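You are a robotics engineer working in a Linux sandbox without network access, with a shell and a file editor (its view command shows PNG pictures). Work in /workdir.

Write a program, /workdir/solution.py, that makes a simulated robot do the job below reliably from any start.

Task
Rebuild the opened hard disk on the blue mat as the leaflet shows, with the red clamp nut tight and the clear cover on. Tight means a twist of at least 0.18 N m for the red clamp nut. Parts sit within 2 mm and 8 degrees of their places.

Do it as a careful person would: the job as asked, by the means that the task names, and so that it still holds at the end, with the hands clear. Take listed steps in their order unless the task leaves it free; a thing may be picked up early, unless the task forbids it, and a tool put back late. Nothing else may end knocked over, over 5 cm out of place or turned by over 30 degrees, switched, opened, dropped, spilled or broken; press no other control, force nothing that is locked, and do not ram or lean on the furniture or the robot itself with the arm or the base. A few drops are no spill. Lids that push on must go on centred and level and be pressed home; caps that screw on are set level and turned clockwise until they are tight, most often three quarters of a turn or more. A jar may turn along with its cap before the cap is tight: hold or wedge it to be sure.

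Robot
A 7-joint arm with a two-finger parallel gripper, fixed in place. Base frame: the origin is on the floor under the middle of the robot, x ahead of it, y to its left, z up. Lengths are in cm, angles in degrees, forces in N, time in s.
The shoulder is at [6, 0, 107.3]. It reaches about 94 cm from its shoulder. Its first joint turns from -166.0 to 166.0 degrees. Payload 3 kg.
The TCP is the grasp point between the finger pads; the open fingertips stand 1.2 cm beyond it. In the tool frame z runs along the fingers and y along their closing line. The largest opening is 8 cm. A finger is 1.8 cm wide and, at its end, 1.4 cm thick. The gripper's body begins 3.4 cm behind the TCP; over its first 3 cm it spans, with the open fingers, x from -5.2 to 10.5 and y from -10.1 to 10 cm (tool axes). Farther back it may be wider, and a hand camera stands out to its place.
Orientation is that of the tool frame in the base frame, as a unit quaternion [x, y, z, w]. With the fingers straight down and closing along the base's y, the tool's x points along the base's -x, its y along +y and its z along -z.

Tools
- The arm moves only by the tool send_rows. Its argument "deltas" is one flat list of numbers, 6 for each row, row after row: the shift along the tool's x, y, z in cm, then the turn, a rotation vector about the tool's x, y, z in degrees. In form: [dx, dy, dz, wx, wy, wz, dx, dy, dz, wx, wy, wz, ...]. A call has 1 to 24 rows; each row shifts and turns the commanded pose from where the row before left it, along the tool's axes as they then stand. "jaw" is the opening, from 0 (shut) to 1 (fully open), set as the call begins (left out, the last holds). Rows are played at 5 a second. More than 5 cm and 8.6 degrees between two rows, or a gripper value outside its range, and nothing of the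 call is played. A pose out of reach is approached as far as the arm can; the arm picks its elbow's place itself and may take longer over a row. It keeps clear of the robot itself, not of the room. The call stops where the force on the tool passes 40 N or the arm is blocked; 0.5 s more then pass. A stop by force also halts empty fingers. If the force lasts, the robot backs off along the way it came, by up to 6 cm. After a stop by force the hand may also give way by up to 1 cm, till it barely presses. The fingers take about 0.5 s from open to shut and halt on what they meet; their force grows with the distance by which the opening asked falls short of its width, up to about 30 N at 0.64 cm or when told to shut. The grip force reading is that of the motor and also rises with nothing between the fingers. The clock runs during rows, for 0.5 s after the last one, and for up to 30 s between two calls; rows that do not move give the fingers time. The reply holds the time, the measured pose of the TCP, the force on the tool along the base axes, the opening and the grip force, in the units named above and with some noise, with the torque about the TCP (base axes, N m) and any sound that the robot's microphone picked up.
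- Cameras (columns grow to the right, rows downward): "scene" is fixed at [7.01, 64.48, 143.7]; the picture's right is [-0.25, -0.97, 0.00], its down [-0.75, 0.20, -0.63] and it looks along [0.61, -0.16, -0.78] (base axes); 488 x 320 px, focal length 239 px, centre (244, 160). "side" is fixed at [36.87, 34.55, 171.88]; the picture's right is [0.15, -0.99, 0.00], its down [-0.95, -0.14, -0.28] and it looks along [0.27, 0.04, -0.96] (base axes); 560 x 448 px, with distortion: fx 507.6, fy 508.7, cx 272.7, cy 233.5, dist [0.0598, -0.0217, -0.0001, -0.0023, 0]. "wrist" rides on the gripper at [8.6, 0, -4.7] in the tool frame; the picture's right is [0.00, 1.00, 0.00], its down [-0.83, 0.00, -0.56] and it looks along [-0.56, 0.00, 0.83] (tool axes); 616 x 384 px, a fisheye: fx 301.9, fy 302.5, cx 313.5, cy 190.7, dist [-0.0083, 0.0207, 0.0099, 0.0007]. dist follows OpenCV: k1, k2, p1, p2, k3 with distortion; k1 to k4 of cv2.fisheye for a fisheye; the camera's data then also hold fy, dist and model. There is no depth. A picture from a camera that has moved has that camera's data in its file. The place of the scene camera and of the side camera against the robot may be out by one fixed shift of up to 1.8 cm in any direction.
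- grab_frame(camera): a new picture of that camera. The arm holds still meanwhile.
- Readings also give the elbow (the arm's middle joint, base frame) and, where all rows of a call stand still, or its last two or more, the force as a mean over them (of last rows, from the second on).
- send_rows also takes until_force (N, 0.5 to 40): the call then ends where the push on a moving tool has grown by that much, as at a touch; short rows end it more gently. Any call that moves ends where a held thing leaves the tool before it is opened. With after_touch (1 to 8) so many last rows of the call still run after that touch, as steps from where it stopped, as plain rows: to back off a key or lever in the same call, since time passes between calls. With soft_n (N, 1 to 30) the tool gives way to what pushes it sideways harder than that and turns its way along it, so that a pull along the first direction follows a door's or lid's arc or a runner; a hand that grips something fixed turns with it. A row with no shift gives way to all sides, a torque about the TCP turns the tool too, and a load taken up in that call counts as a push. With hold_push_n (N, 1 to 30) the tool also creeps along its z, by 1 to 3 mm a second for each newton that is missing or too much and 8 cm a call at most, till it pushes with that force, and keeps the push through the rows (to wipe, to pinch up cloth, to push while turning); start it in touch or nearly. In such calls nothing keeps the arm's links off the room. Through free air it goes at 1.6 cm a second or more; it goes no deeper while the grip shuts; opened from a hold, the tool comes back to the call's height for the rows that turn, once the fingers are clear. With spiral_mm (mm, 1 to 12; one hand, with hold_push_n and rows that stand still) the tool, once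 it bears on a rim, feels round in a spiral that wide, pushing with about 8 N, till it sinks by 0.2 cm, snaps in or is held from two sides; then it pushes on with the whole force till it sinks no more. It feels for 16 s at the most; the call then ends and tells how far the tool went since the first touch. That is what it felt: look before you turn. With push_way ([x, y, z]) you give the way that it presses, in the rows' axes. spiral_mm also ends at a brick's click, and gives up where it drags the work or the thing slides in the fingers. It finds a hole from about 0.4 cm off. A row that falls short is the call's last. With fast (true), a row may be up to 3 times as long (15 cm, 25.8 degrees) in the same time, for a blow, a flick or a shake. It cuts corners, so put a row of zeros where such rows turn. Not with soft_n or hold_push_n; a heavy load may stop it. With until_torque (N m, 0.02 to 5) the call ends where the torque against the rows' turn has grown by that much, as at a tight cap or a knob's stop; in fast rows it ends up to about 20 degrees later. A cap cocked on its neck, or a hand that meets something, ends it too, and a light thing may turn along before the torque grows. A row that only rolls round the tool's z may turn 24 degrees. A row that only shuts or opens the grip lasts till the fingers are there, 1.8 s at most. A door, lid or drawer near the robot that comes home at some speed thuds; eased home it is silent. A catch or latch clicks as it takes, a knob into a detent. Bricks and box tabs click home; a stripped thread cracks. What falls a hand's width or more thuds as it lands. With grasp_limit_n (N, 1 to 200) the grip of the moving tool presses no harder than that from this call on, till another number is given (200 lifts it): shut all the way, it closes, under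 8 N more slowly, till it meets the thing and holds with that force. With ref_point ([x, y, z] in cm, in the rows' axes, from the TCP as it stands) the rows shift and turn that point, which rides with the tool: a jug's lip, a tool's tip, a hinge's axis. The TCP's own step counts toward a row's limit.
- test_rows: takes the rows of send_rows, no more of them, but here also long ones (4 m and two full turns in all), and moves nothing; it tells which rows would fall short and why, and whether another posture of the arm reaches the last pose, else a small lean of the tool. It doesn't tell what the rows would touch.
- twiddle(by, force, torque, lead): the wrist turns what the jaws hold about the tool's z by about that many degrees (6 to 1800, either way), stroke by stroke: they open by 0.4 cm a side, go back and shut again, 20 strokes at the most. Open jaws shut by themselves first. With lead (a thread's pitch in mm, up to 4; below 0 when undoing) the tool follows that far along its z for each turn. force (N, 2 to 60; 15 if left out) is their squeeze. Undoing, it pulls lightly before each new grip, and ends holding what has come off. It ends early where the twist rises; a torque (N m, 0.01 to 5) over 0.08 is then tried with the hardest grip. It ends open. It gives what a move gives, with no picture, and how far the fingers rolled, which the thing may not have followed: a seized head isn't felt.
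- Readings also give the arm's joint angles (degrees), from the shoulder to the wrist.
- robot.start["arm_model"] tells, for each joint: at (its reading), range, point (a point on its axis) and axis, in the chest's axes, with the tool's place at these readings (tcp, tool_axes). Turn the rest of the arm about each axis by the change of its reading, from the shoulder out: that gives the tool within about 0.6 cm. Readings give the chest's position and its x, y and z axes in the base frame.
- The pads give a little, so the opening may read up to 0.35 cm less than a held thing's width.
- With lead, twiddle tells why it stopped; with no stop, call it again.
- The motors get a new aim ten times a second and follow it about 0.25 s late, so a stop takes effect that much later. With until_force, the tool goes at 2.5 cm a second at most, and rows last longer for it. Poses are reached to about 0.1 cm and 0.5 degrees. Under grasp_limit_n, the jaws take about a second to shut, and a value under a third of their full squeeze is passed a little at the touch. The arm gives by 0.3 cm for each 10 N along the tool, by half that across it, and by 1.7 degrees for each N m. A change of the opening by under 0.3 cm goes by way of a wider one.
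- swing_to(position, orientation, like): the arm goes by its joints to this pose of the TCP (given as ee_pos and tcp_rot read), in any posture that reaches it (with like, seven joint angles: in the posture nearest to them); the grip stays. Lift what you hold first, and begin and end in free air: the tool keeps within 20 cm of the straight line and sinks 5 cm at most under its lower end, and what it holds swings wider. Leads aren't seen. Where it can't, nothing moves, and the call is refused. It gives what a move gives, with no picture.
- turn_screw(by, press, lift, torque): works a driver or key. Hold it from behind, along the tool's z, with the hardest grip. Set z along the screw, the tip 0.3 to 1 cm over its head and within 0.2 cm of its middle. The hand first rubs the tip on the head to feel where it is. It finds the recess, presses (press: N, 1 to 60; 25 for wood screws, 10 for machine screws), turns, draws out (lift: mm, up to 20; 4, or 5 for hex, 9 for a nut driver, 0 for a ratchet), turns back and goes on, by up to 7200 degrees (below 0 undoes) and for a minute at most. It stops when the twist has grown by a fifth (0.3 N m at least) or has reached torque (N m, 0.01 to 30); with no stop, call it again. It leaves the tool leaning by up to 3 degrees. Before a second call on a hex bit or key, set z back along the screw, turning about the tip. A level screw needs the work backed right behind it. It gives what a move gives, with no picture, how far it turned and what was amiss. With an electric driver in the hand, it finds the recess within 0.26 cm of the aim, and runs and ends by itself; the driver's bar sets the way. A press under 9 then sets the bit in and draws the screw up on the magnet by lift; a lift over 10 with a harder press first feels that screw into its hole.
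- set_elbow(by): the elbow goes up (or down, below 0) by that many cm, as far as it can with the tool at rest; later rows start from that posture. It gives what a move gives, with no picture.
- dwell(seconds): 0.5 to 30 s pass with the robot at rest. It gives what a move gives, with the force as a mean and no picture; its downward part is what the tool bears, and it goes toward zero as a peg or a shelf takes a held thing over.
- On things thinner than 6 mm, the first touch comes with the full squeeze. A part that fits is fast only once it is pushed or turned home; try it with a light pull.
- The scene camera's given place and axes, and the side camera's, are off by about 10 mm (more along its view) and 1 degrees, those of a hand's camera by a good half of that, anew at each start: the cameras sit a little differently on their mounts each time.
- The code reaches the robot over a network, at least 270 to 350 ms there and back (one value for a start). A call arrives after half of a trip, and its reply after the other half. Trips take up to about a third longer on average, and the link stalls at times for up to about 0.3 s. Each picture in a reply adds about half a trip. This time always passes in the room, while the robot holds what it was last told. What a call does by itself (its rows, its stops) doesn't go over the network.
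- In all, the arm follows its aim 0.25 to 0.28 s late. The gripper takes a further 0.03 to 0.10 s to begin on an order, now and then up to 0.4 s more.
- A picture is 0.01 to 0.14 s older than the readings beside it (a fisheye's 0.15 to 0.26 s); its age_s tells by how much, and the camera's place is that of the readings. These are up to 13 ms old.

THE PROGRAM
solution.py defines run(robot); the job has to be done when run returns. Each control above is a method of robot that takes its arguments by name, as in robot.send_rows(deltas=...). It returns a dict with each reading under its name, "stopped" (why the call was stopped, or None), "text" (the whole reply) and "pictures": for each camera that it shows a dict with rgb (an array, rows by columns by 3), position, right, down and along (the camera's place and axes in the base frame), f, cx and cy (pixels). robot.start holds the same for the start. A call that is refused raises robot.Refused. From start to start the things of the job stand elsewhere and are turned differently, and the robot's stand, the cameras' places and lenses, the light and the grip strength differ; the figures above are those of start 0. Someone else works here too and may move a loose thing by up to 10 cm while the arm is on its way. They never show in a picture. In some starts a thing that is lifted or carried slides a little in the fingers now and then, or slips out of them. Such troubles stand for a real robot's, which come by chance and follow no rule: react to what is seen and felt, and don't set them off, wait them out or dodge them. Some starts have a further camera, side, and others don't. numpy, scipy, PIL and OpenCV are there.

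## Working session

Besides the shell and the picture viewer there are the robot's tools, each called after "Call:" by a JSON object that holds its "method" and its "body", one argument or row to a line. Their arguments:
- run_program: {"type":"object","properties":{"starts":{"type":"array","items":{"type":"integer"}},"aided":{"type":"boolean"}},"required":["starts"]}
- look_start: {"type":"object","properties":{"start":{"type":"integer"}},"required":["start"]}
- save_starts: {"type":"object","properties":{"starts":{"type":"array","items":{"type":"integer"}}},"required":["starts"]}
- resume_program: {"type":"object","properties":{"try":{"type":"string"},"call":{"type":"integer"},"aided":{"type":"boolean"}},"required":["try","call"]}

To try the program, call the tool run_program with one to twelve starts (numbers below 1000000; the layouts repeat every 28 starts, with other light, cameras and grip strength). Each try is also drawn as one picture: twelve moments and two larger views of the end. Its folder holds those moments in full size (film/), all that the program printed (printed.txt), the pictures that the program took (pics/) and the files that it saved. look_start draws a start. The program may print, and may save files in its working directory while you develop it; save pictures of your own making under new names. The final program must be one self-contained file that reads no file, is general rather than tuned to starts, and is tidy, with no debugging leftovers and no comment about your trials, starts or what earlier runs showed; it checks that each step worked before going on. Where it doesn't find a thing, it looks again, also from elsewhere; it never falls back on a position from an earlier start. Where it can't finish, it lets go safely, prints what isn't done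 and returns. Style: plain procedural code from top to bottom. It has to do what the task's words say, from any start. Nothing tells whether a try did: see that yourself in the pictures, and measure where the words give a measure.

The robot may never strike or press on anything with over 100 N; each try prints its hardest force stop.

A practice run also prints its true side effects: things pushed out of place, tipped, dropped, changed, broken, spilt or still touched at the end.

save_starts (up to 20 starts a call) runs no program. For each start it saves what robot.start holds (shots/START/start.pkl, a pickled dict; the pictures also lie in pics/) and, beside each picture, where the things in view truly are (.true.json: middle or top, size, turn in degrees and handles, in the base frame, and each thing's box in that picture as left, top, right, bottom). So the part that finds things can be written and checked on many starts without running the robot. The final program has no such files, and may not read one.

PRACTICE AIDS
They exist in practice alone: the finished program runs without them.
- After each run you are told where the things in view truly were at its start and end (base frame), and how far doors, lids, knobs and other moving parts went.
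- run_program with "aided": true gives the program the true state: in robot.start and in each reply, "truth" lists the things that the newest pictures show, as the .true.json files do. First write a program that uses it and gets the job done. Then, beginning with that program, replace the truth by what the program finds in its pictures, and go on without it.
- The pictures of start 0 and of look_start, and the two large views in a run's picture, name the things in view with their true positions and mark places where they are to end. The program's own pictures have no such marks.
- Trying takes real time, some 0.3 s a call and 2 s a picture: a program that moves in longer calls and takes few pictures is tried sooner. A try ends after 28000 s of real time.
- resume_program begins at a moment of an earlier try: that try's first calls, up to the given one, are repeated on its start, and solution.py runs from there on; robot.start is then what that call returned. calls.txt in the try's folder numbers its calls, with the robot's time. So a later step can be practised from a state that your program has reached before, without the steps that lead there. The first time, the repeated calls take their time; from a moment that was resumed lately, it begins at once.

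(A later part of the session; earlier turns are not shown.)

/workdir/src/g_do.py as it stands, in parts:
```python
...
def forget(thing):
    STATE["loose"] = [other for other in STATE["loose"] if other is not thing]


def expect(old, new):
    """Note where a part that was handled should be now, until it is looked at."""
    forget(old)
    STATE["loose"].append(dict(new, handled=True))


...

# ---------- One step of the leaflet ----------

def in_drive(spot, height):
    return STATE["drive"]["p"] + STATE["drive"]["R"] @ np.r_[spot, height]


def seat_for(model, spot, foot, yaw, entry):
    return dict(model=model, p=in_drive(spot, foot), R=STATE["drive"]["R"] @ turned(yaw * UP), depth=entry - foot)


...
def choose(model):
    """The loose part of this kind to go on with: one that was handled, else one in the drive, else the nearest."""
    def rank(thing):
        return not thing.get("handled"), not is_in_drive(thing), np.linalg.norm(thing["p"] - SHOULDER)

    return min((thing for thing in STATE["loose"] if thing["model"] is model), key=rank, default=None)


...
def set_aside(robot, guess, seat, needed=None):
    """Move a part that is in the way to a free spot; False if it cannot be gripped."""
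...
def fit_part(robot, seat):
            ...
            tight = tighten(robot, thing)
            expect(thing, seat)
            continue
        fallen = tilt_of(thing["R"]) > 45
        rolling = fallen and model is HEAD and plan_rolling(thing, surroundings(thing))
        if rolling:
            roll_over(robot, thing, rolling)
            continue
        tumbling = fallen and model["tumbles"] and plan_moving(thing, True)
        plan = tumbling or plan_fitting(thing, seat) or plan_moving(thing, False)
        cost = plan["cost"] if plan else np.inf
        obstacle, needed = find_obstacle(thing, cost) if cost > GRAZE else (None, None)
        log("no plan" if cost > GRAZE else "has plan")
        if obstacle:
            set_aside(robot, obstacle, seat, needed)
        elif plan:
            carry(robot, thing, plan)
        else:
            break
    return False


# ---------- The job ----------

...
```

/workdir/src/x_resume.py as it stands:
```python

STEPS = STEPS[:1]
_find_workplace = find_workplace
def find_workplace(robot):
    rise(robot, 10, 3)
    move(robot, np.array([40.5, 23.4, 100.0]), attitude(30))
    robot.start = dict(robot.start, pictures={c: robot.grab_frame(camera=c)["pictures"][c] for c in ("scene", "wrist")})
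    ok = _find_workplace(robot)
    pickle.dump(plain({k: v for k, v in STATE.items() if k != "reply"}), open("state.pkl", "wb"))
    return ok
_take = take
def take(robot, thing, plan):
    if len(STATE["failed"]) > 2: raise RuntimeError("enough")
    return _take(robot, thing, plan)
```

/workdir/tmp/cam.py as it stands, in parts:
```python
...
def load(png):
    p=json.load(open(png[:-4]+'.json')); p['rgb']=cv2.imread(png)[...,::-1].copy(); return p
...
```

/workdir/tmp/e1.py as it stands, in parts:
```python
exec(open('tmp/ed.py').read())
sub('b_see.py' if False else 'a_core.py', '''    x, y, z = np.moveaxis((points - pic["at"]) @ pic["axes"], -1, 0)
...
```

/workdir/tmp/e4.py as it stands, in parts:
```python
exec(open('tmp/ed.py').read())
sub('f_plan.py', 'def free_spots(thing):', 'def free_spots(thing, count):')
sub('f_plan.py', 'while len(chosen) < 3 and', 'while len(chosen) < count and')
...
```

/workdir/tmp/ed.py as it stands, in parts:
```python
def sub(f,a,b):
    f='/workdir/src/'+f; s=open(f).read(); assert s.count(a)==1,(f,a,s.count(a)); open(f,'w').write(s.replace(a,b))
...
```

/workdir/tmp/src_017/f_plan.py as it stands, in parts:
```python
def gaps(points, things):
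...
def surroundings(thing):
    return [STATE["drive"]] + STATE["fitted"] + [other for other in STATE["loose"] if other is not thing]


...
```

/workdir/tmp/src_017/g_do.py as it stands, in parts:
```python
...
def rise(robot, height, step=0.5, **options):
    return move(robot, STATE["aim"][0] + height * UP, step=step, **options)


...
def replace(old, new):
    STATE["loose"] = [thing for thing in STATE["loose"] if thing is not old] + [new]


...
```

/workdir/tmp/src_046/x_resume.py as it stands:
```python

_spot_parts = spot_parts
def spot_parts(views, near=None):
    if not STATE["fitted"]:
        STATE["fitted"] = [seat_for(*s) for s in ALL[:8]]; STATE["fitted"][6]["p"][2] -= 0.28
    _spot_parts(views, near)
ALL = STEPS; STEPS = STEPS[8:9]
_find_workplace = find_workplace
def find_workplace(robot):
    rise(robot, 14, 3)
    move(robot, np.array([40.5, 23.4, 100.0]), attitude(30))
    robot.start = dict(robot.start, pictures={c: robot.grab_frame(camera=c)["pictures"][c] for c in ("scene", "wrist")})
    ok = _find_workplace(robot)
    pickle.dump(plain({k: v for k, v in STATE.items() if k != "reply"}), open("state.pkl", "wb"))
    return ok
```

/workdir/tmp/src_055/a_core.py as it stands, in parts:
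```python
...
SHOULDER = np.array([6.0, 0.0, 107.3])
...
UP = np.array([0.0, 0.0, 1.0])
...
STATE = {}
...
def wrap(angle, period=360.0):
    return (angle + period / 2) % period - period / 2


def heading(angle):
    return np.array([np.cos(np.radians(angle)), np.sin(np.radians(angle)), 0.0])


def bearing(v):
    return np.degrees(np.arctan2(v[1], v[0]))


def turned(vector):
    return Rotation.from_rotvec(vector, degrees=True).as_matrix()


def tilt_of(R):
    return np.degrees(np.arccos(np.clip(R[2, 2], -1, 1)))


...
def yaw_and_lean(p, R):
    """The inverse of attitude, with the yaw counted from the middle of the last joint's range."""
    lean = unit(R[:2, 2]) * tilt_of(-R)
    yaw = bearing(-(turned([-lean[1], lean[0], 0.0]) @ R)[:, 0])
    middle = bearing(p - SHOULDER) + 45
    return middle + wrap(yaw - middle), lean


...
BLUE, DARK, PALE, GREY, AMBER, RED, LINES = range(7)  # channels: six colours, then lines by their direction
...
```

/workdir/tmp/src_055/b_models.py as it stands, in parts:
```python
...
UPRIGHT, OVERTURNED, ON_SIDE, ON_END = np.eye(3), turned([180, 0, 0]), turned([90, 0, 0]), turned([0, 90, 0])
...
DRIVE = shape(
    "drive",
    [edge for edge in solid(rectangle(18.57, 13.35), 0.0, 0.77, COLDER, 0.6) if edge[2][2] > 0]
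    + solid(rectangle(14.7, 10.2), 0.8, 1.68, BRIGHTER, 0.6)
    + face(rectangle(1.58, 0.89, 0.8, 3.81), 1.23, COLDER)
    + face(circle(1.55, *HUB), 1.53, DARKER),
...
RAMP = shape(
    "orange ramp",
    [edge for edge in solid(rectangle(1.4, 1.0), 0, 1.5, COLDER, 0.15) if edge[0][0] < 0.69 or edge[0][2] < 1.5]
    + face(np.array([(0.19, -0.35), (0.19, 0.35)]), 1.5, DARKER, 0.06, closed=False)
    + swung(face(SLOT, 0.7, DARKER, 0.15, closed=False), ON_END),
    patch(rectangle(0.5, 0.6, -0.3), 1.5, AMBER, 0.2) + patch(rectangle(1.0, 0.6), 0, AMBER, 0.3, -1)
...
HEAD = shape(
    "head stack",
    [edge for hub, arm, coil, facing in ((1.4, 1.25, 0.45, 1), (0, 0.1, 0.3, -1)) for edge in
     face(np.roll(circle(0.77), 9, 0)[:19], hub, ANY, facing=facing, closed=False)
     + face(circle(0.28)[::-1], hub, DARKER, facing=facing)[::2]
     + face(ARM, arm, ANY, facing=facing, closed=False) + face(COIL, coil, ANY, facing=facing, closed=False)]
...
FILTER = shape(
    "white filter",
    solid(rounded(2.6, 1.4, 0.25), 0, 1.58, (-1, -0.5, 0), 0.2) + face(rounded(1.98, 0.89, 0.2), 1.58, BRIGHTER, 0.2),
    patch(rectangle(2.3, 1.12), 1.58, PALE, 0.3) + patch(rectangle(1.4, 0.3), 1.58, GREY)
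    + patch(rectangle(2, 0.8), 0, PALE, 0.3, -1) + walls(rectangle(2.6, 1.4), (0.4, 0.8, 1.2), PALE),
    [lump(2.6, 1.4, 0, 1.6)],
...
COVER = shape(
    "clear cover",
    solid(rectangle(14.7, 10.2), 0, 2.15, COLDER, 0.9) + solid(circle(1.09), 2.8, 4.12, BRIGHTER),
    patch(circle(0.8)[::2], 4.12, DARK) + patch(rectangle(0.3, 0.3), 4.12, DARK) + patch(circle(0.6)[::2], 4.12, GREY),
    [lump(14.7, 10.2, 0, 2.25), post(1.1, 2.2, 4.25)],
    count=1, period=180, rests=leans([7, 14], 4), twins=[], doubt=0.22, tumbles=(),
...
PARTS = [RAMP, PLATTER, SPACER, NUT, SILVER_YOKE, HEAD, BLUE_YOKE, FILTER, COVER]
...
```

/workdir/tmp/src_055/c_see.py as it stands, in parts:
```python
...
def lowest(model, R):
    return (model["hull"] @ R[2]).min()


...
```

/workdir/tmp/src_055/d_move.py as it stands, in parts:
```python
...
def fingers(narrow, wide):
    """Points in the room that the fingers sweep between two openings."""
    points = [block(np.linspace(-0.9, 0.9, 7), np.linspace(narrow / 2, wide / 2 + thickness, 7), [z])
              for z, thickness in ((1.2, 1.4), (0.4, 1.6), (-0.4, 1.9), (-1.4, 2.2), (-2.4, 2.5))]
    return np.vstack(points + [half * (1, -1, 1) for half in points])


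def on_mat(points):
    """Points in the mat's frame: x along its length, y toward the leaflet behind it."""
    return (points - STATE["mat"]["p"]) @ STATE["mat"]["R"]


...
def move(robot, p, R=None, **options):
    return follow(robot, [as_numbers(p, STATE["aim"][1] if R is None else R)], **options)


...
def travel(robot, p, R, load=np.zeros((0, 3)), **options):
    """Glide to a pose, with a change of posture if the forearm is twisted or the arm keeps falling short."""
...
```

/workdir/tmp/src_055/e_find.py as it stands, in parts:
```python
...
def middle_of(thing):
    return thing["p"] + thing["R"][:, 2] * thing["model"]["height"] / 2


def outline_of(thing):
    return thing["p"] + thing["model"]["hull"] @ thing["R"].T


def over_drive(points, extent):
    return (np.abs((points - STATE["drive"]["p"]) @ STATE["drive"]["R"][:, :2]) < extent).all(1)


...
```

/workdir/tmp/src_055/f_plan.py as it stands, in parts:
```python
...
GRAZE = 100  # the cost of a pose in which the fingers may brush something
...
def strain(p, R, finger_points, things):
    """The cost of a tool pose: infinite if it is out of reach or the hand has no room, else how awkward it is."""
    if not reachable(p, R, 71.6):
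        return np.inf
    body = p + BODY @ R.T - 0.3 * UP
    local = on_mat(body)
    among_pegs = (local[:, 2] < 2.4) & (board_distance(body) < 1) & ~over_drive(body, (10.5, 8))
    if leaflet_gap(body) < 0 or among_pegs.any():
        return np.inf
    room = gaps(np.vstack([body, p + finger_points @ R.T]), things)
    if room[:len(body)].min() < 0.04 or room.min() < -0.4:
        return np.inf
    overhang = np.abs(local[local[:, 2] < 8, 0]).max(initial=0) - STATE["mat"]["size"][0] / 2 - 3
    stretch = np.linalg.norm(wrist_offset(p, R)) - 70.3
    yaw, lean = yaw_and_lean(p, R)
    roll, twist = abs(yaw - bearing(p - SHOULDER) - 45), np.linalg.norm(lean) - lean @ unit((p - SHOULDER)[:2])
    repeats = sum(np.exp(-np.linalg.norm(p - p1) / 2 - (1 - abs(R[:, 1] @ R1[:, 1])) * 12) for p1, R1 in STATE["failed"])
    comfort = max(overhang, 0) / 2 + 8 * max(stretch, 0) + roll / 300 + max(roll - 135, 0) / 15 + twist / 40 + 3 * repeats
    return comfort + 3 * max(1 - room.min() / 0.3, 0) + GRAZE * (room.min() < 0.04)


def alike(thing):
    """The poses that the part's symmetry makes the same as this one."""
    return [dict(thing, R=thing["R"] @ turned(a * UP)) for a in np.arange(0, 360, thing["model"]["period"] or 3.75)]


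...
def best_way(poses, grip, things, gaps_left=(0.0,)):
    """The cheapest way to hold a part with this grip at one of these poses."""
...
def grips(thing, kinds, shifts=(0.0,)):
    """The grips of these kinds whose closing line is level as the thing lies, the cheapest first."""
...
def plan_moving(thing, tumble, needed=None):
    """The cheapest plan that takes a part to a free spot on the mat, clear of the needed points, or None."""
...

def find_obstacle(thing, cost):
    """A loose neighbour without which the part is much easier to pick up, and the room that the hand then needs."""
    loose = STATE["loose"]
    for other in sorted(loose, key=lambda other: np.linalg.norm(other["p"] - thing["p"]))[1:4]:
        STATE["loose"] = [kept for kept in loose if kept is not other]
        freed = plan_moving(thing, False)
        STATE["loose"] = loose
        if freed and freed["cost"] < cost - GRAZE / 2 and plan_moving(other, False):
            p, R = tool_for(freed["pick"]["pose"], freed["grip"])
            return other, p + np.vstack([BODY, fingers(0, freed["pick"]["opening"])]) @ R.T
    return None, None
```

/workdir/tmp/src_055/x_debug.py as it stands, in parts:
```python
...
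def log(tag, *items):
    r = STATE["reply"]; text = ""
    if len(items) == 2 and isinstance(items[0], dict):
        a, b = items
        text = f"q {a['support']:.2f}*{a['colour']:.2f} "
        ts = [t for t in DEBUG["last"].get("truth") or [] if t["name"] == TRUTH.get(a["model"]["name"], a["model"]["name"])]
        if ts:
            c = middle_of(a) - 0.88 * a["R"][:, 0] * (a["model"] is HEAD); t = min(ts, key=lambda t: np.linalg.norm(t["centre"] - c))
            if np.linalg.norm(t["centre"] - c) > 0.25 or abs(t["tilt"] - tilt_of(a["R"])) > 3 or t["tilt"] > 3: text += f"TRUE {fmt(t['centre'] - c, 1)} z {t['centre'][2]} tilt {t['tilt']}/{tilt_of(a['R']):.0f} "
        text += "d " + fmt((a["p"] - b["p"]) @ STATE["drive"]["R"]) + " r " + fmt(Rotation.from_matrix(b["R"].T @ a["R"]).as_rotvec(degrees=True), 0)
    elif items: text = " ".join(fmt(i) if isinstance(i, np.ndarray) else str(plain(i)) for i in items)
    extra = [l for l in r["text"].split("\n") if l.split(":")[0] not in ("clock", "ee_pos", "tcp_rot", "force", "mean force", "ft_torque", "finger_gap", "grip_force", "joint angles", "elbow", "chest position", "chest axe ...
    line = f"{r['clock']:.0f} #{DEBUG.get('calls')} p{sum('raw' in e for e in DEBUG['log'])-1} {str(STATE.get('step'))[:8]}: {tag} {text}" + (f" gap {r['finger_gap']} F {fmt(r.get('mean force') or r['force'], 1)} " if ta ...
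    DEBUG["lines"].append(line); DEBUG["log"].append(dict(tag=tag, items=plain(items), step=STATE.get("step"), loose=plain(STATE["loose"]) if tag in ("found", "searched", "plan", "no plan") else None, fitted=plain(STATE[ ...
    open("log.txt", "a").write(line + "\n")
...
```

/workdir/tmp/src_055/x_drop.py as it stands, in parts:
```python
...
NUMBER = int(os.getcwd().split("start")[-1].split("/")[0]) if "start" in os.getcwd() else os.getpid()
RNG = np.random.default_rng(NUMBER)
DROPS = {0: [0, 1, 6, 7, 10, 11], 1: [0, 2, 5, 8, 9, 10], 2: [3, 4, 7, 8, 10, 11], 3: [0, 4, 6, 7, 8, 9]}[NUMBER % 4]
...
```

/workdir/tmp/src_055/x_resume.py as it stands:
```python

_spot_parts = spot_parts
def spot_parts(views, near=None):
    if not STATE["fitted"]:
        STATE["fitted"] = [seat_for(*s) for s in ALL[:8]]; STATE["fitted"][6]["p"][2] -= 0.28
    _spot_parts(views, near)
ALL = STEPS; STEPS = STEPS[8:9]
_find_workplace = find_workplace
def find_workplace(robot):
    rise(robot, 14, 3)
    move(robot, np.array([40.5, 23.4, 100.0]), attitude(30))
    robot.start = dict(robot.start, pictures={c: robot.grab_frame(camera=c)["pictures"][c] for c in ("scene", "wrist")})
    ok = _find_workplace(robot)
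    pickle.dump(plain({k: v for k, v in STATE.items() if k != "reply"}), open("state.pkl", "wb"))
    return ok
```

```bash
cd /workdir && python3 - <<'E'
exec(open('tmp/ed.py').read())
sub('f_plan.py','''def find_obstacle(thing, cost):''','''def plan_dragging(thing):
    """The stroke by which the shut fingertips, set on a hemmed-in part, drag it to where it can be gripped, or None."""
    model, things, tips = thing["model"], surroundings(thing), fingers(0, 0)
    body = np.vstack([outline_of(thing), thing["p"] + model["edges"][:, 0] @ thing["R"].T]) + 0.12 * UP
    top = np.r_[middle_of(thing)[:2], outline_of(thing)[:, 2].max() + 1.2]
    touches = list(product([top] + [top + 0.6 * heading(a) for a in range(0, 360, 45)], map(attitude, range(0, 360, 30))))
    later = grips(thing, model["grips"] + model["spare"])[:40]
    for distance, angle in product((0.8, 1.4, 2.2, 3.2), np.arange(0, 360, 22.5)):
        shifts = np.outer(np.arange(0, distance + 0.1, 0.2), heading(angle))
        pose = dict(thing, p=thing["p"] + shifts[-1])
        if gaps(np.vstack(body + shifts[2:, None]), things).min() < min(gaps(body, things).min(), -0.03):
            continue
        if any(best_way(alike(pose), grip, things)["cost"] < 2 for grip in later):
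            costs = [max(strain(p + shift, R, tips, things) for shift in shifts[::3]) + np.linalg.norm(p - top)
                     for p, R in touches]
            if min(costs) < 4:
                p, R = touches[np.argmin(costs)]
                return dict(p=p, R=R, shift=shifts[-1], pose=pose)
    return None


def find_obstacle(thing, cost):''')
sub('g_do.py','''# ---------- One step of the leaflet''','''def drag(robot, thing, dragging):
    """Press lightly on a part with the shut fingertips and draw it along."""
    p, R = dragging["p"], dragging["R"]
    STATE["failed"].append((p, R))
    if travel(robot, p + 2.5 * UP, R, jaw=0) and move(robot, p + 0.4 * UP, R, step=0.5, until_force=6):
        rise(robot, -1.2, 0.06, until_force=2)
        log("touched", STATE["p"] - p)
        move(robot, STATE["p"] + dragging["shift"], R, step=0.15, hold_push_n=3, soft_n=6)
        log("dragged", STATE["p"] - p, dragging["shift"], STATE["reply"]["force"])
        expect(thing, dragging["pose"])
    rise(robot, 2)


# ---------- One step of the leaflet''')
s=open('src/g_do.py').read()
print(s[s.index('        tumbling = fallen'):s.index('# ---------- The job')])
sub('g_do.py','''        if obstacle:
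            set_aside(robot, obstacle, seat, needed)
''','''        dragging = cost > GRAZE and not obstacle and plan_dragging(thing)
        if obstacle:
            set_aside(robot, obstacle, seat, needed)
        elif dragging:
            drag(robot, thing, dragging)
''')
E
cat > tmp/t90.py <<'E'
import pickle,sys,time,glob
src=''.join(open(f).read() for f in sorted(glob.glob('/workdir/src/[a-p]_*.py')))
def log(*a): pass
exec(src)
M={m['name']:m for m in PARTS+[DRIVE]}
def live(x):
    if isinstance(x,dict): return {k:(M[v] if k=='model' else live(v)) for k,v in x.items()}
    if isinstance(x,list): return [live(v) for v in x]
    return x
STATE.update(live(pickle.load(open('/workdir/runs/056_start476/state.pkl','rb'))))
if __name__=='__main__':
    th=choose(RAMP); t=time.time(); d=plan_dragging(th); print(time.time()-t, middle_of(th), d['p'], yaw_and_lean(d['p'],d['R']), d['shift'], STATE['bias'])
    print(plan_moving(d['pose'],False)['cost'] if forget(th) is None else '')
E
python3 tmp/t90.py
python3 - <<'E'
L=[l.split() for l in open('/workdir/runs/055_start482/calls.txt')]
k=0;out=[]
for n,t,_,c in L:
    if c=='grab_frame': k+=1; out.append(f'{k}')
    else: out.append({'send_rows':'r','dwell':'d','swing_to':'S','twiddle':'T'}.get(c,c))
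print(''.join(out))
E
```

```text
        tumbling = fallen and model["tumbles"] and plan_moving(thing, True)
        plan = tumbling or plan_fitting(thing, seat) or plan_moving(thing, False)
        cost = plan["cost"] if plan else np.inf
        obstacle, needed = find_obstacle(thing, cost) if cost > GRAZE else (None, None)
        log("no plan" if cost > GRAZE else "has plan")
        if obstacle:
            set_aside(robot, obstacle, seat, needed)
        elif plan:
            carry(robot, thing, plan)
        else:
            break
    return False



1.6048803329467773 [62.58425655 43.63741276 76.77320009] [62.58425655 43.63741276 78.47320011] (np.float64(59.999999999999986), array([0., 0.])) [0.53575681 1.29343135 0.        ] [-0.04421143  0.04158837 -0.03074361]
1.7000442822041104
r1r2r3r4r5r6r7r8r9r10r11r12r13r14r15r16r17r18rrrr19rr20rrrrrrr21r22r23r24r25r26rrrrrr27rr28rrrrrrrrrrr29r30r31r32r33r34rrr35rr36rrrrrrrrr37r38r39r40r41r42rrr43rr44rrrrrrrrrr45r46r47r48r49r50rrrrrr51rr52rrrrr53r54r55r56r57r58rrr59rr60rrrrrrrrr61r62r63r64r65r66rrr67rr68rrrrrr69r70rrrTTrr71r72r73r74r75r76rrrrrrr77rr78rrrrr79r80r81r82r83rr84rrr85rr86rrrrrrrrr87r88r89r90r91rr92rrrr93rr94rrrrrrr95r96r97r98r99r100rrrr101rr102rrrrrrrrr103r104r105r106r107r108rrrrr109rr110rrrrrrrrrr111r112r113r
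```

```bash
cd /workdir && grep -n -B4 -A3 twiddle runs/055_start482/calls.txt | cut -d- -f2- | tr '\n' ';'; echo; for d in runs/055_* runs/046_*; do echo -n "$(grep -c twiddle $d/calls.txt) "; done; sed -i 's/len(STATE\["failed"\]) > 2/len(STATE["failed"]) > 4/' src/x_resume.py; ./build.sh "src/x_debug.py src/x_resume.py"
```

```text
218 428.6 s grab_frame;219 432.3 s send_rows;220 434.2 s send_rows;221 435.3 s send_rows;222:222 487.2 s twiddle;223:223 529.5 s twiddle;224 531.6 s send_rows;225 533.5 s send_rows;226 534.0 s grab_frame;
2 2 2 2 0 2 2 2 2 3 2 2 2 2 0 2 2 2 2 2 2 2 1758 solution.py
```

Call:
{"method": "resume_program", "body": {
  "try": "055_start476",
  "call": 54,
  "aided": true
}}

```text
start 476: the program ran to its end; ended at 391 s after 114 calls; force stops 0; side effects: none; picture: runs/057_start476/film.png
truly, at the start (base frame, cm): platter middle [46.3, 65.2, 77.3], turned -43.0 degrees; spacer ring middle [59.2, 60.3, 77.2], turned -56.0 degrees; platter middle [39.8, 58.3, 77.3], turned -43.0 degrees; spacer ring middle [54.3, 57.1, 77.2], turned -56.0 degrees; platter middle [33.3, 51.4, 77.3], turned -43.0 degrees; orange head ramp middle [60.1, 34.9, 75.9], turned -79.0 degrees; silver magnet yoke middle [63.5, 24.5, 77.1], turned -47.0 degrees; head stack middle [54.0, 32.2, 75.9], turned -15.0 degrees; blue magnet yoke middle [66.3, 21.4, 76.9], turned -47.0 degrees; white air filter middle [74.1, 40.0, 76.0], turned -91.0 degrees; clear service cover middle [81.5, 32.6, 77.3], turned -129.0 degrees; red clamp nut middle [49.4, 53.8, 77.4], turned -56.0 degrees; platter board middle [39.8, 58.3, 76.4], turned -43.0 degrees; ring board middle [54.3, 57.1, 76.2], turned -56.0 degrees; purple cache battery middle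 [23.0, 64.0, 77.3], turned -57.0 degrees; orange boot stick middle [30.6, 73.2, 78.2], turned -45.0 degrees
truly, at the end (base frame, cm): platter middle [46.3, 65.2, 77.3], turned -43.0 degrees; spacer ring middle [59.2, 60.3, 77.2], turned -56.0 degrees; platter middle [39.8, 58.3, 77.3], turned -43.0 degrees; spacer ring middle [54.3, 57.1, 77.2], turned -56.0 degrees; platter middle [33.3, 51.4, 77.3], turned -43.0 degrees; orange head ramp middle [57.4, 43.4, 77.0], turned -17.0 degrees; silver magnet yoke middle [63.5, 24.5, 77.1], turned -47.0 degrees; head stack middle [46.8, 36.9, 75.9], turned -17.0 degrees; blue magnet yoke middle [66.3, 21.4, 76.9], turned -47.0 degrees; white air filter middle [74.1, 40.0, 76.0], turned -91.0 degrees; clear service cover middle [81.5, 32.6, 77.3], turned -129.0 degrees; red clamp nut middle [49.4, 53.8, 77.4], turned -56.0 degrees; ring board middle [54.3, 57.1, 76.2], turned -56.0 degrees; platter board middle [39.8, 58.3, 76.4], turned -43.0 degrees; parts board middle [67.4, 20.2, 76.4], turned -47.0 degrees; leaflet middle [85.5, 63.9, 88.3], turned -41.0 degrees
All parts are fitted, the nut is tight and the cover is on.
real 331 clock 390.6
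```

```bash
cd /workdir && d=$(ls -dt runs/* | head -1); echo $d; cut -c1-170 $d/log.txt
```

```text
runs/057_start476
188 #32 p13 None: found 12 
228 #38 p16 orange r: inspected q 0.94*1.00 TRUE [0.0 -0.0 0.0] z 76.8 tilt 90/90 d [0.00 0.01 -0.05] r [-0 -0 180] 
246 #46 p20 orange r: all round q 0.83*0.97 TRUE [0.0 -0.0 0.0] z 76.8 tilt 90/90 d [-0.01 0.01 -0.08] r [0 -0 180] 
246 #46 p20 orange r: no plan  
   #49 send_rows stopped in row 11: FORCE at [62.28, 44.02, 78.52] F [0.4, 0.2, 0.1] gap 0.0 
268 #49 p20 orange r: touched [0.07 -0.01 0.01] 
271 #50 p20 orange r: dragged [0.59 1.28 -0.00] [0.54 1.29 0.00] [-0.9, -0.5, 3.6] 
283 #57 p23 orange r: inspected q 0.88*0.98 TRUE [-0.0 -0.0 -0.0] z 76.8 tilt 90/90 d [1.28 0.79 0.06] r [0 -180 -0] 
300 #65 p27 orange r: all round q 0.82*0.96 TRUE [-0.0 -0.0 0.0] z 76.8 tilt 90/90 d [-0.01 -0.00 0.02] r [0 0 0] 
300 #65 p27 orange r: has plan  
300 #65 p27 orange r: plan orang MOVE -12.6(3.8 2.9 0.8) w1.4 L0.00 lean 19/49 tilt 19 
311 #68 p28 orange r: hover q 0.75*1.00 TRUE [-0.0 -0.0 0.0] z 76.8 tilt 90/90 d [-0.00 0.02 -0.00] r [0 0 0] 
318 #73 p29 orange r: gripped TRUE [-0.01 0.02 -0.01] tilt 0 gap 1.35 F [-0.0 0.4 -0.1] 
324 #76 p30 orange r: carried still 0.40 slid 0.35 n 23 [0.01 0.01 -0.12] TRUE [0.08 -0.02 0.08] tilt -0 gap 1.35 F [0.3 0.1 -0.6] 
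332 #81 p30 orange r: lowered [-0.02 0.07 -0.34] -0.01 gap 1.35 F [0.5 -0.2 -0.2] 
348 #89 p33 orange r: inspected q 0.91*0.93 d [-0.05 0.05 -0.16] r [20 0 -0] 
348 #89 p33 orange r: has plan  
348 #89 p33 orange r: plan orang fit 1.5(1.0 0.0 0.4) w1.0 L0.00 lean 0/0 tilt 0 
354 #91 p34 orange r: hover q 0.88*1.00 d [-0.01 -0.03 -0.00] r [0 0 -0] 
362 #98 p35 orange r: gripped TRUE [-0.02 -0.09 -0.15] tilt -0 gap 0.92 F [0.1 -0.0 -0.2] 
369 #101 p36 orange r: carried still 0.82 slid 0.82 n 38 [-0.00 -0.01 -0.00] TRUE [0.11 -0.01 -0.08] tilt -0 gap 0.92 F [0.4 0.4 -0.6] 
378 #107 p36 orange r: lowered [-0.07 0.01 -0.61] -0.03 gap 0.92 F [-0.1 -0.7 0.7] 
388 #113 p38 orange r: seated q 0.78*1.00 d [-0.04 -0.03 -0.00] r [0 -0 -1] 
```

```bash
cd /workdir; nproc; cat > tmp/t91.py <<'E'
exec(open('/workdir/tmp/t90.py').read().split("if __name__")[0])
from multiprocessing import Pool
import copy
d=[d for d in sorted(glob.glob('/workdir/runs/03*/data.pkl')) if int(d.split('start')[1].split('/')[0])%28==25][-1]
STATE.update(live(pickle.load(open(d,'rb'))['state'])); STATE['loose']=[]; STATE['failed']=[]; STATE['fitted']=[]
mat=STATE['mat']
def trial(i):
    rng=np.random.default_rng(i); model=[RAMP,HEAD,FILTER,HEAD,COVER][i%5]
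    while True:
        p=mat['p']+mat['R']@np.r_[rng.uniform(-1,1,2)*(np.array(mat['size'])/2-(4 if model is COVER else 0)),0]; r=np.linalg.norm((p-SHOULDER)[:2])
        if 84<r<93: break
    th=dict(model=model,p=p,R=turned(rng.uniform(0,360)*UP)); STATE['loose']=[th]
    t=time.time(); pl=plan_moving(th,False); res='plan' if pl and pl['cost']<GRAZE else None
    if not res:
        dr=plan_dragging(th); res='drag %.1f lean %d'%(np.linalg.norm(dr['shift']),tilt_of(-dr['R'])) if dr else 'graze' if pl else 'NONE'
    return model['name'][:5],round(float(r),1),round(float(on_mat(p)[1])),round(float(wrap(bearing(th['R'][:,0])-bearing(p-SHOULDER)))),res,round(time.time()-t)
if __name__=='__main__':
    out=Pool(8).map(trial,range(50),1); print(d,mat['size'],sum(o[4]=='plan' for o in out), max(o[1] for o in out if o[4]=='plan'))
    print(*sorted(o for o in out if o[4]!='plan'),sep='\n')
E
OMP_NUM_THREADS=1 timeout 500 python3 tmp/t91.py
```

```text
2Traceback (most recent call last):
  File "/workdir/tmp/t91.py", line 4, in <module>
    d=[d for d in sorted(glob.glob('/workdir/runs/03*/data.pkl')) if int(d.split('start')[1].split('/')[0])%28==25][-1]
      ~~~~~~~~~~~~~~~~~~~~~~~~~~~~~~~~~~~~~~~~~~~~~~~~~~~~~~~~~~~~~~~~~~~~~~~~~~~~~~~~~~~~~~~~~~~~~~~~~~~~~~~~~~~~~^^^^
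IndexError: list index out of range
```

```bash
cd /workdir && for f in runs/*/data.pkl; do n=${f##*start}; n=${n%%/*}; echo -n "${f:5:3}:$((n%28)) "; done; sed -i "s#runs/03\*/data.pkl#runs/0[234]*/data.pkl#; s/%28==25/%28 in (25,18,23)/; s/Pool(8)/Pool(2)/; s/range(50)/range(40)/" tmp/t91.py; OMP_NUM_THREADS=1 timeout 300 python3 tmp/t91.py
```

```text
010:3 010:4 010:6 010:7 010:9 010:10 010:13 010:14 010:21 010:23 010:25 011:0 011:1 011:2 011:6 014:6 015:21 015:23 015:1 015:2 015:6 015:9 015:13 015:14 016:1 016:2 017:6 017:9 017:14 018:5 018:7 018:10 019:5 019:7 019:10 019:11 019:12 019:16 025:18 030:3 030:14 030:18 030:21 030:23 034:0 034:2 034:5 034:7 034:8 034:11 034:16 034:19 040:13 041:13 042:0 042:1 042:2 042:6 042:10 042:12 042:13 042:13 056:0 057:0 /workdir/runs/030_start247/data.pkl [64.70027160644531, 39.24442672729492] 25 89.3
('clear', 90.6, 11, -147, 'NONE', 2)
('clear', 92.0, 13, 48, 'NONE', 2)
('head ', 89.9, 19, 125, 'NONE', 2)
('head ', 90.2, 17, -41, 'NONE', 2)
('head ', 91.1, 14, -86, 'NONE', 2)
('head ', 91.3, 12, 152, 'NONE', 2)
('head ', 91.3, 18, 79, 'NONE', 2)
('head ', 91.4, 14, -1, 'NONE', 2)
('head ', 91.8, 15, -103, 'NONE', 2)
('orang', 86.4, 19, -160, 'NONE', 2)
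('orang', 91.7, 16, -162, 'NONE', 2)
('orang', 92.9, 11, 31, 'NONE', 2)
('white', 87.0, 20, -111, 'NONE', 2)
('white', 90.7, 19, -37, 'NONE', 2)
('white', 90.9, 11, -11, 'NONE', 2)
```

```bash
cd /workdir && cat > tmp/t92.py <<'E'
exec(open('/workdir/tmp/t90.py').read().split("if __name__")[0])
from multiprocessing import Pool
from collections import Counter
STATE['failed']=[]
def trial(i):
    rng=np.random.default_rng(i); k=[0,2,6,7,8,9,10,0][i%8]; model=STEPS[k][0]
    STATE['fitted']=[seat_for(*s) for s in STEPS[:k]]
    if k>6: STATE['fitted'][6]['p'][2]-=0.28
    rests=[UPRIGHT,OVERTURNED]+[ON_SIDE,ON_SIDE.T]*(model in (RAMP,FILTER,HEAD) if False else any(model is m for m in (RAMP,FILTER,HEAD)))
    for _ in range(20000):
        R=turned(rng.uniform(0,360)*UP)@rests[rng.integers(len(rests)) if model['period'] else 0]
        p=in_drive(rng.uniform(-1,1,2)*(7,4.8),1.1-lowest(model,R)); th=dict(model=model,p=p,R=R); STATE['loose']=[th]
        pts=np.vstack([model['hull'],model['edges'][:,0],model['zones'][model['zones'][:,6]!=(BLUE if model is HEAD else -1),:3]])@R.T+p
        if over_drive(pts,(7.2,4.95)).all() and gaps(pts+0.05*UP,surroundings(th)).min()>=0: break
    else: return model['name'][:5],'skip',0,0
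    t=time.time(); pl=plan_moving(th,False); res='plan' if pl and pl['cost']<GRAZE else None
    if not res:
        dr=plan_dragging(th); res='drag' if dr else 'graze' if pl else 'NONE'
    return model['name'][:5],res,round(time.time()-t),np.round((middle_of(th)-STATE['drive']['p'])@STATE['drive']['R'],1).tolist()+[round(tilt_of(R)),i]
if __name__=='__main__':
    out=[];t0=time.time()
    with Pool(2) as P:
        for o in P.imap_unordered(trial,range(400)):
            out.append(o)
            if time.time()-t0>200: break
    print(sorted(Counter(o[:2] for o in out).items()), max(o[2] for o in out))
    print(*sorted(o for o in out if o[1] in('graze','NONE')),sep='\n')
E
OMP_NUM_THREADS=1 timeout 400 python3 tmp/t92.py
```

```text
[(('blue ', 'graze'), 1), (('blue ', 'skip'), 6), (('head ', 'graze'), 2), (('head ', 'plan'), 5), (('orang', 'drag'), 2), (('orang', 'plan'), 13), (('red c', 'graze'), 1), (('red c', 'plan'), 6), (('silve', 'graze'), 7), (('space', 'drag'), 1), (('space', 'graze'), 4), (('space', 'plan'), 3), (('white', 'graze'), 1), (('white', 'plan'), 6)] 58
('blue ', 'graze', 2, [1.3, 1.9, 1.4, 0, 21])
('head ', 'graze', 1, [1.6, -1.8, 2.2, 90, 36])
('head ', 'graze', 4, [1.5, 1.8, 1.8, 0, 4])
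('red c', 'graze', 48, [5.2, -2.5, 1.5, 0, 34])
('silve', 'graze', 2, [3.2, -0.1, 1.6, 0, 11])
('silve', 'graze', 2, [4.2, -2.7, 1.6, 0, 35])
('silve', 'graze', 3, [3.2, 0.9, 1.6, 0, 3])
('silve', 'graze', 3, [3.3, 0.0, 1.6, 0, 27])
('silve', 'graze', 3, [4.5, -0.2, 1.6, 0, 51])
('silve', 'graze', 3, [4.6, -2.3, 1.6, 0, 19])
('silve', 'graze', 3, [4.6, -0.0, 1.6, 0, 43])
('space', 'graze', 46, [5.5, 0.5, 1.3, 0, 33])
('space', 'graze', 48, [5.3, -0.3, 1.3, 0, 1])
('space', 'graze', 51, [4.8, -2.4, 1.3, 0, 49])
('space', 'graze', 58, [1.7, -3.3, 1.3, 0, 57])
('white', 'graze', 4, [-5.1, -3.5, 1.8, 90, 6])
```

```bash
cd /workdir && python3 - <<'E'
exec(open('tmp/ed.py').read())
sub('f_plan.py','''    if room[:len(body)].min() < 0.04 or room.min() < -0.4:
        return np.inf
''','''    if room[:len(body)].min() < 0.04 or room.min() < -0.4:
        return np.inf
    if room.min() < -0.06 and gaps(p + 0.45 * UP + finger_points @ R.T, things).min() < -0.06:  # a finger stands on a post
        return np.inf
''')
sub('f_plan.py','product((0.8, 1.4, 2.2, 3.2),','product((0.6, 1.0, 1.4, 2.0, 2.6, 3.4),')
sub('f_plan.py','''things)["cost"] < 2 for grip in later):
            costs''','''things)["cost"] < 3.5 for grip in later):
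            costs''')
E
sed -i 's/>200: break/>170: break/' tmp/t92.py; OMP_NUM_THREADS=1 timeout 400 python3 tmp/t92.py; cat src/x_drop.py
```

```text
[(('blue ', 'NONE'), 1), (('blue ', 'skip'), 4), (('head ', 'graze'), 2), (('head ', 'plan'), 3), (('orang', 'drag'), 1), (('orang', 'plan'), 10), (('red c', 'graze'), 1), (('red c', 'plan'), 4), (('silve', 'graze'), 5), (('space', 'graze'), 2), (('space', 'plan'), 3), (('white', 'NONE'), 1), (('white', 'plan'), 4)] 86
('blue ', 'NONE', 2, [1.3, 1.9, 1.4, 0, 21])
('head ', 'graze', 2, [1.6, -1.8, 2.2, 90, 36])
('head ', 'graze', 5, [1.5, 1.8, 1.8, 0, 4])
('red c', 'graze', 76, [5.2, -2.5, 1.5, 0, 34])
('silve', 'graze', 2, [3.2, -0.1, 1.6, 0, 11])
('silve', 'graze', 3, [3.2, 0.9, 1.6, 0, 3])
('silve', 'graze', 3, [3.3, 0.0, 1.6, 0, 27])
('silve', 'graze', 3, [4.2, -2.7, 1.6, 0, 35])
('silve', 'graze', 3, [4.6, -2.3, 1.6, 0, 19])
('space', 'graze', 60, [5.5, 0.5, 1.3, 0, 33])
('space', 'graze', 86, [5.3, -0.3, 1.3, 0, 1])
('white', 'NONE', 4, [-5.1, -3.5, 1.8, 90, 6])

import os
NUMBER = int(os.getcwd().split("start")[-1].split("/")[0]) if "start" in os.getcwd() else os.getpid()
RNG = np.random.default_rng(NUMBER)
DROPS = {0: [0, 1, 6, 7, 10, 11], 1: [0, 2, 5, 8, 9, 10], 2: [3, 4, 7, 8, 10, 11], 3: [0, 4, 6, 7, 8, 9]}[NUMBER % 4]
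_bring = bring
class Dropper:
    def __init__(s, robot, width): s.robot = robot; s.Refused = robot.Refused; s.width = width; s.done = False
    def __getattr__(s, name): return getattr(s.robot, name)
    def send_rows(s, deltas, **k):
        D = np.reshape(deltas, (-1, 6)); n = len(D) - 2
        if s.done or n < 3: return s.robot.send_rows(deltas=deltas, **k)
        s.done = True; i = int(RNG.integers(1, n))
        s.robot.send_rows(deltas=D[:i].ravel().tolist())
        s.robot.send_rows(deltas=D[i:i + 3].ravel().tolist(), jaw=min(s.width + 1.0, 8) / 8)
        r = s.robot.send_rows(deltas=[0.0] * 18, jaw=0); s.where = f"row {i}/{n}"
        return dict(r, stopped="the held thing left the tool")
def bring(robot, way, grip):
    n = len(STATE["fitted"])
    if n in DROPS and way["pose"]["depth"] and way["pose"]["model"] is STEPS[n][0]:
        DROPS.remove(n); d = Dropper(robot, grip["width"]); ok = _bring(d, way, grip); log("DROPPED", getattr(d, "where", "not"))
        return ok
    return _bring(robot, way, grip)
```

```bash
cd /workdir && python3 - <<'E'
exec(open('tmp/ed.py').read())
sub('f_plan.py','''    if room.min() < -0.06 and gaps(p + 0.45 * UP + finger_points @ R.T, things).min() < -0.06:  # a finger stands on a post
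        return np.inf
''','''    held_up = room.min() < -0.06 and gaps(p + 0.45 * UP + finger_points @ R.T, things).min() < -0.06
''')
sub('f_plan.py','''+ GRAZE * (room.min() < 0.04)''','''+ GRAZE * (room.min() < 0.04) + 20 * held_up''')
s=open('src/x_drop.py').read()
s=s.replace('''[NUMBER % 4]
''','''[NUMBER % 4]
if NUMBER == 482: DROPS = []
''').replace("i = int(RNG.integers(1, n))","i = int(RNG.integers(max(1, n - 6), max(2, n - 1)))")
open('src/x_drop.py','w').write(s)
E
./build.sh "src/x_debug.py src/x_drop.py"; grep -c DROPPED runs/042*/log.txt; grep -h DROPPED runs/042*/log.txt | awk '{print $4}' | tr '\n' ' '
```

```text
1769 solution.py
runs/042_start392/log.txt:0
runs/042_start393/log.txt:0
runs/042_start394/log.txt:0
runs/042_start398/log.txt:0
runs/042_start402/log.txt:0
runs/042_start404/log.txt:0
runs/042_start405/log.txt:0
runs/042_start433/log.txt:0
```

```bash
cd /workdir && python3 - <<'E'
import json
pos=json.load(open('runs/055_start482/pics/000_wrist.json'))['position']
s=open('src/x_drop.py').read()
s=s.replace("if NUMBER == 482: DROPS = []\n","")
s=s.replace("{0: [0, 1, 6, 7, 10, 11], 1: [0, 2, 5, 8, 9, 10], 2: [3, 4, 7, 8, 10, 11], 3: [0, 4, 6, 7, 8, 9]}[NUMBER % 4]","[]")
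s+=f'''
_run2 = run
def run(robot):
    global RNG
    at = robot.start["pictures"]["wrist"]["position"]
    RNG = np.random.default_rng(int(abs(at[0] * 100)))
    if np.linalg.norm(np.subtract(at, {pos})) > 0.3: DROPS.extend([[0, 7, 10], [2, 8, 10], [0, 6, 9], [7, 8, 9]][RNG.integers(4)])
    _run2(robot)
'''
open('src/x_drop.py','w').write(s)
E
./build.sh "src/x_debug.py src/x_drop.py"
```

```text
1776 solution.py
```

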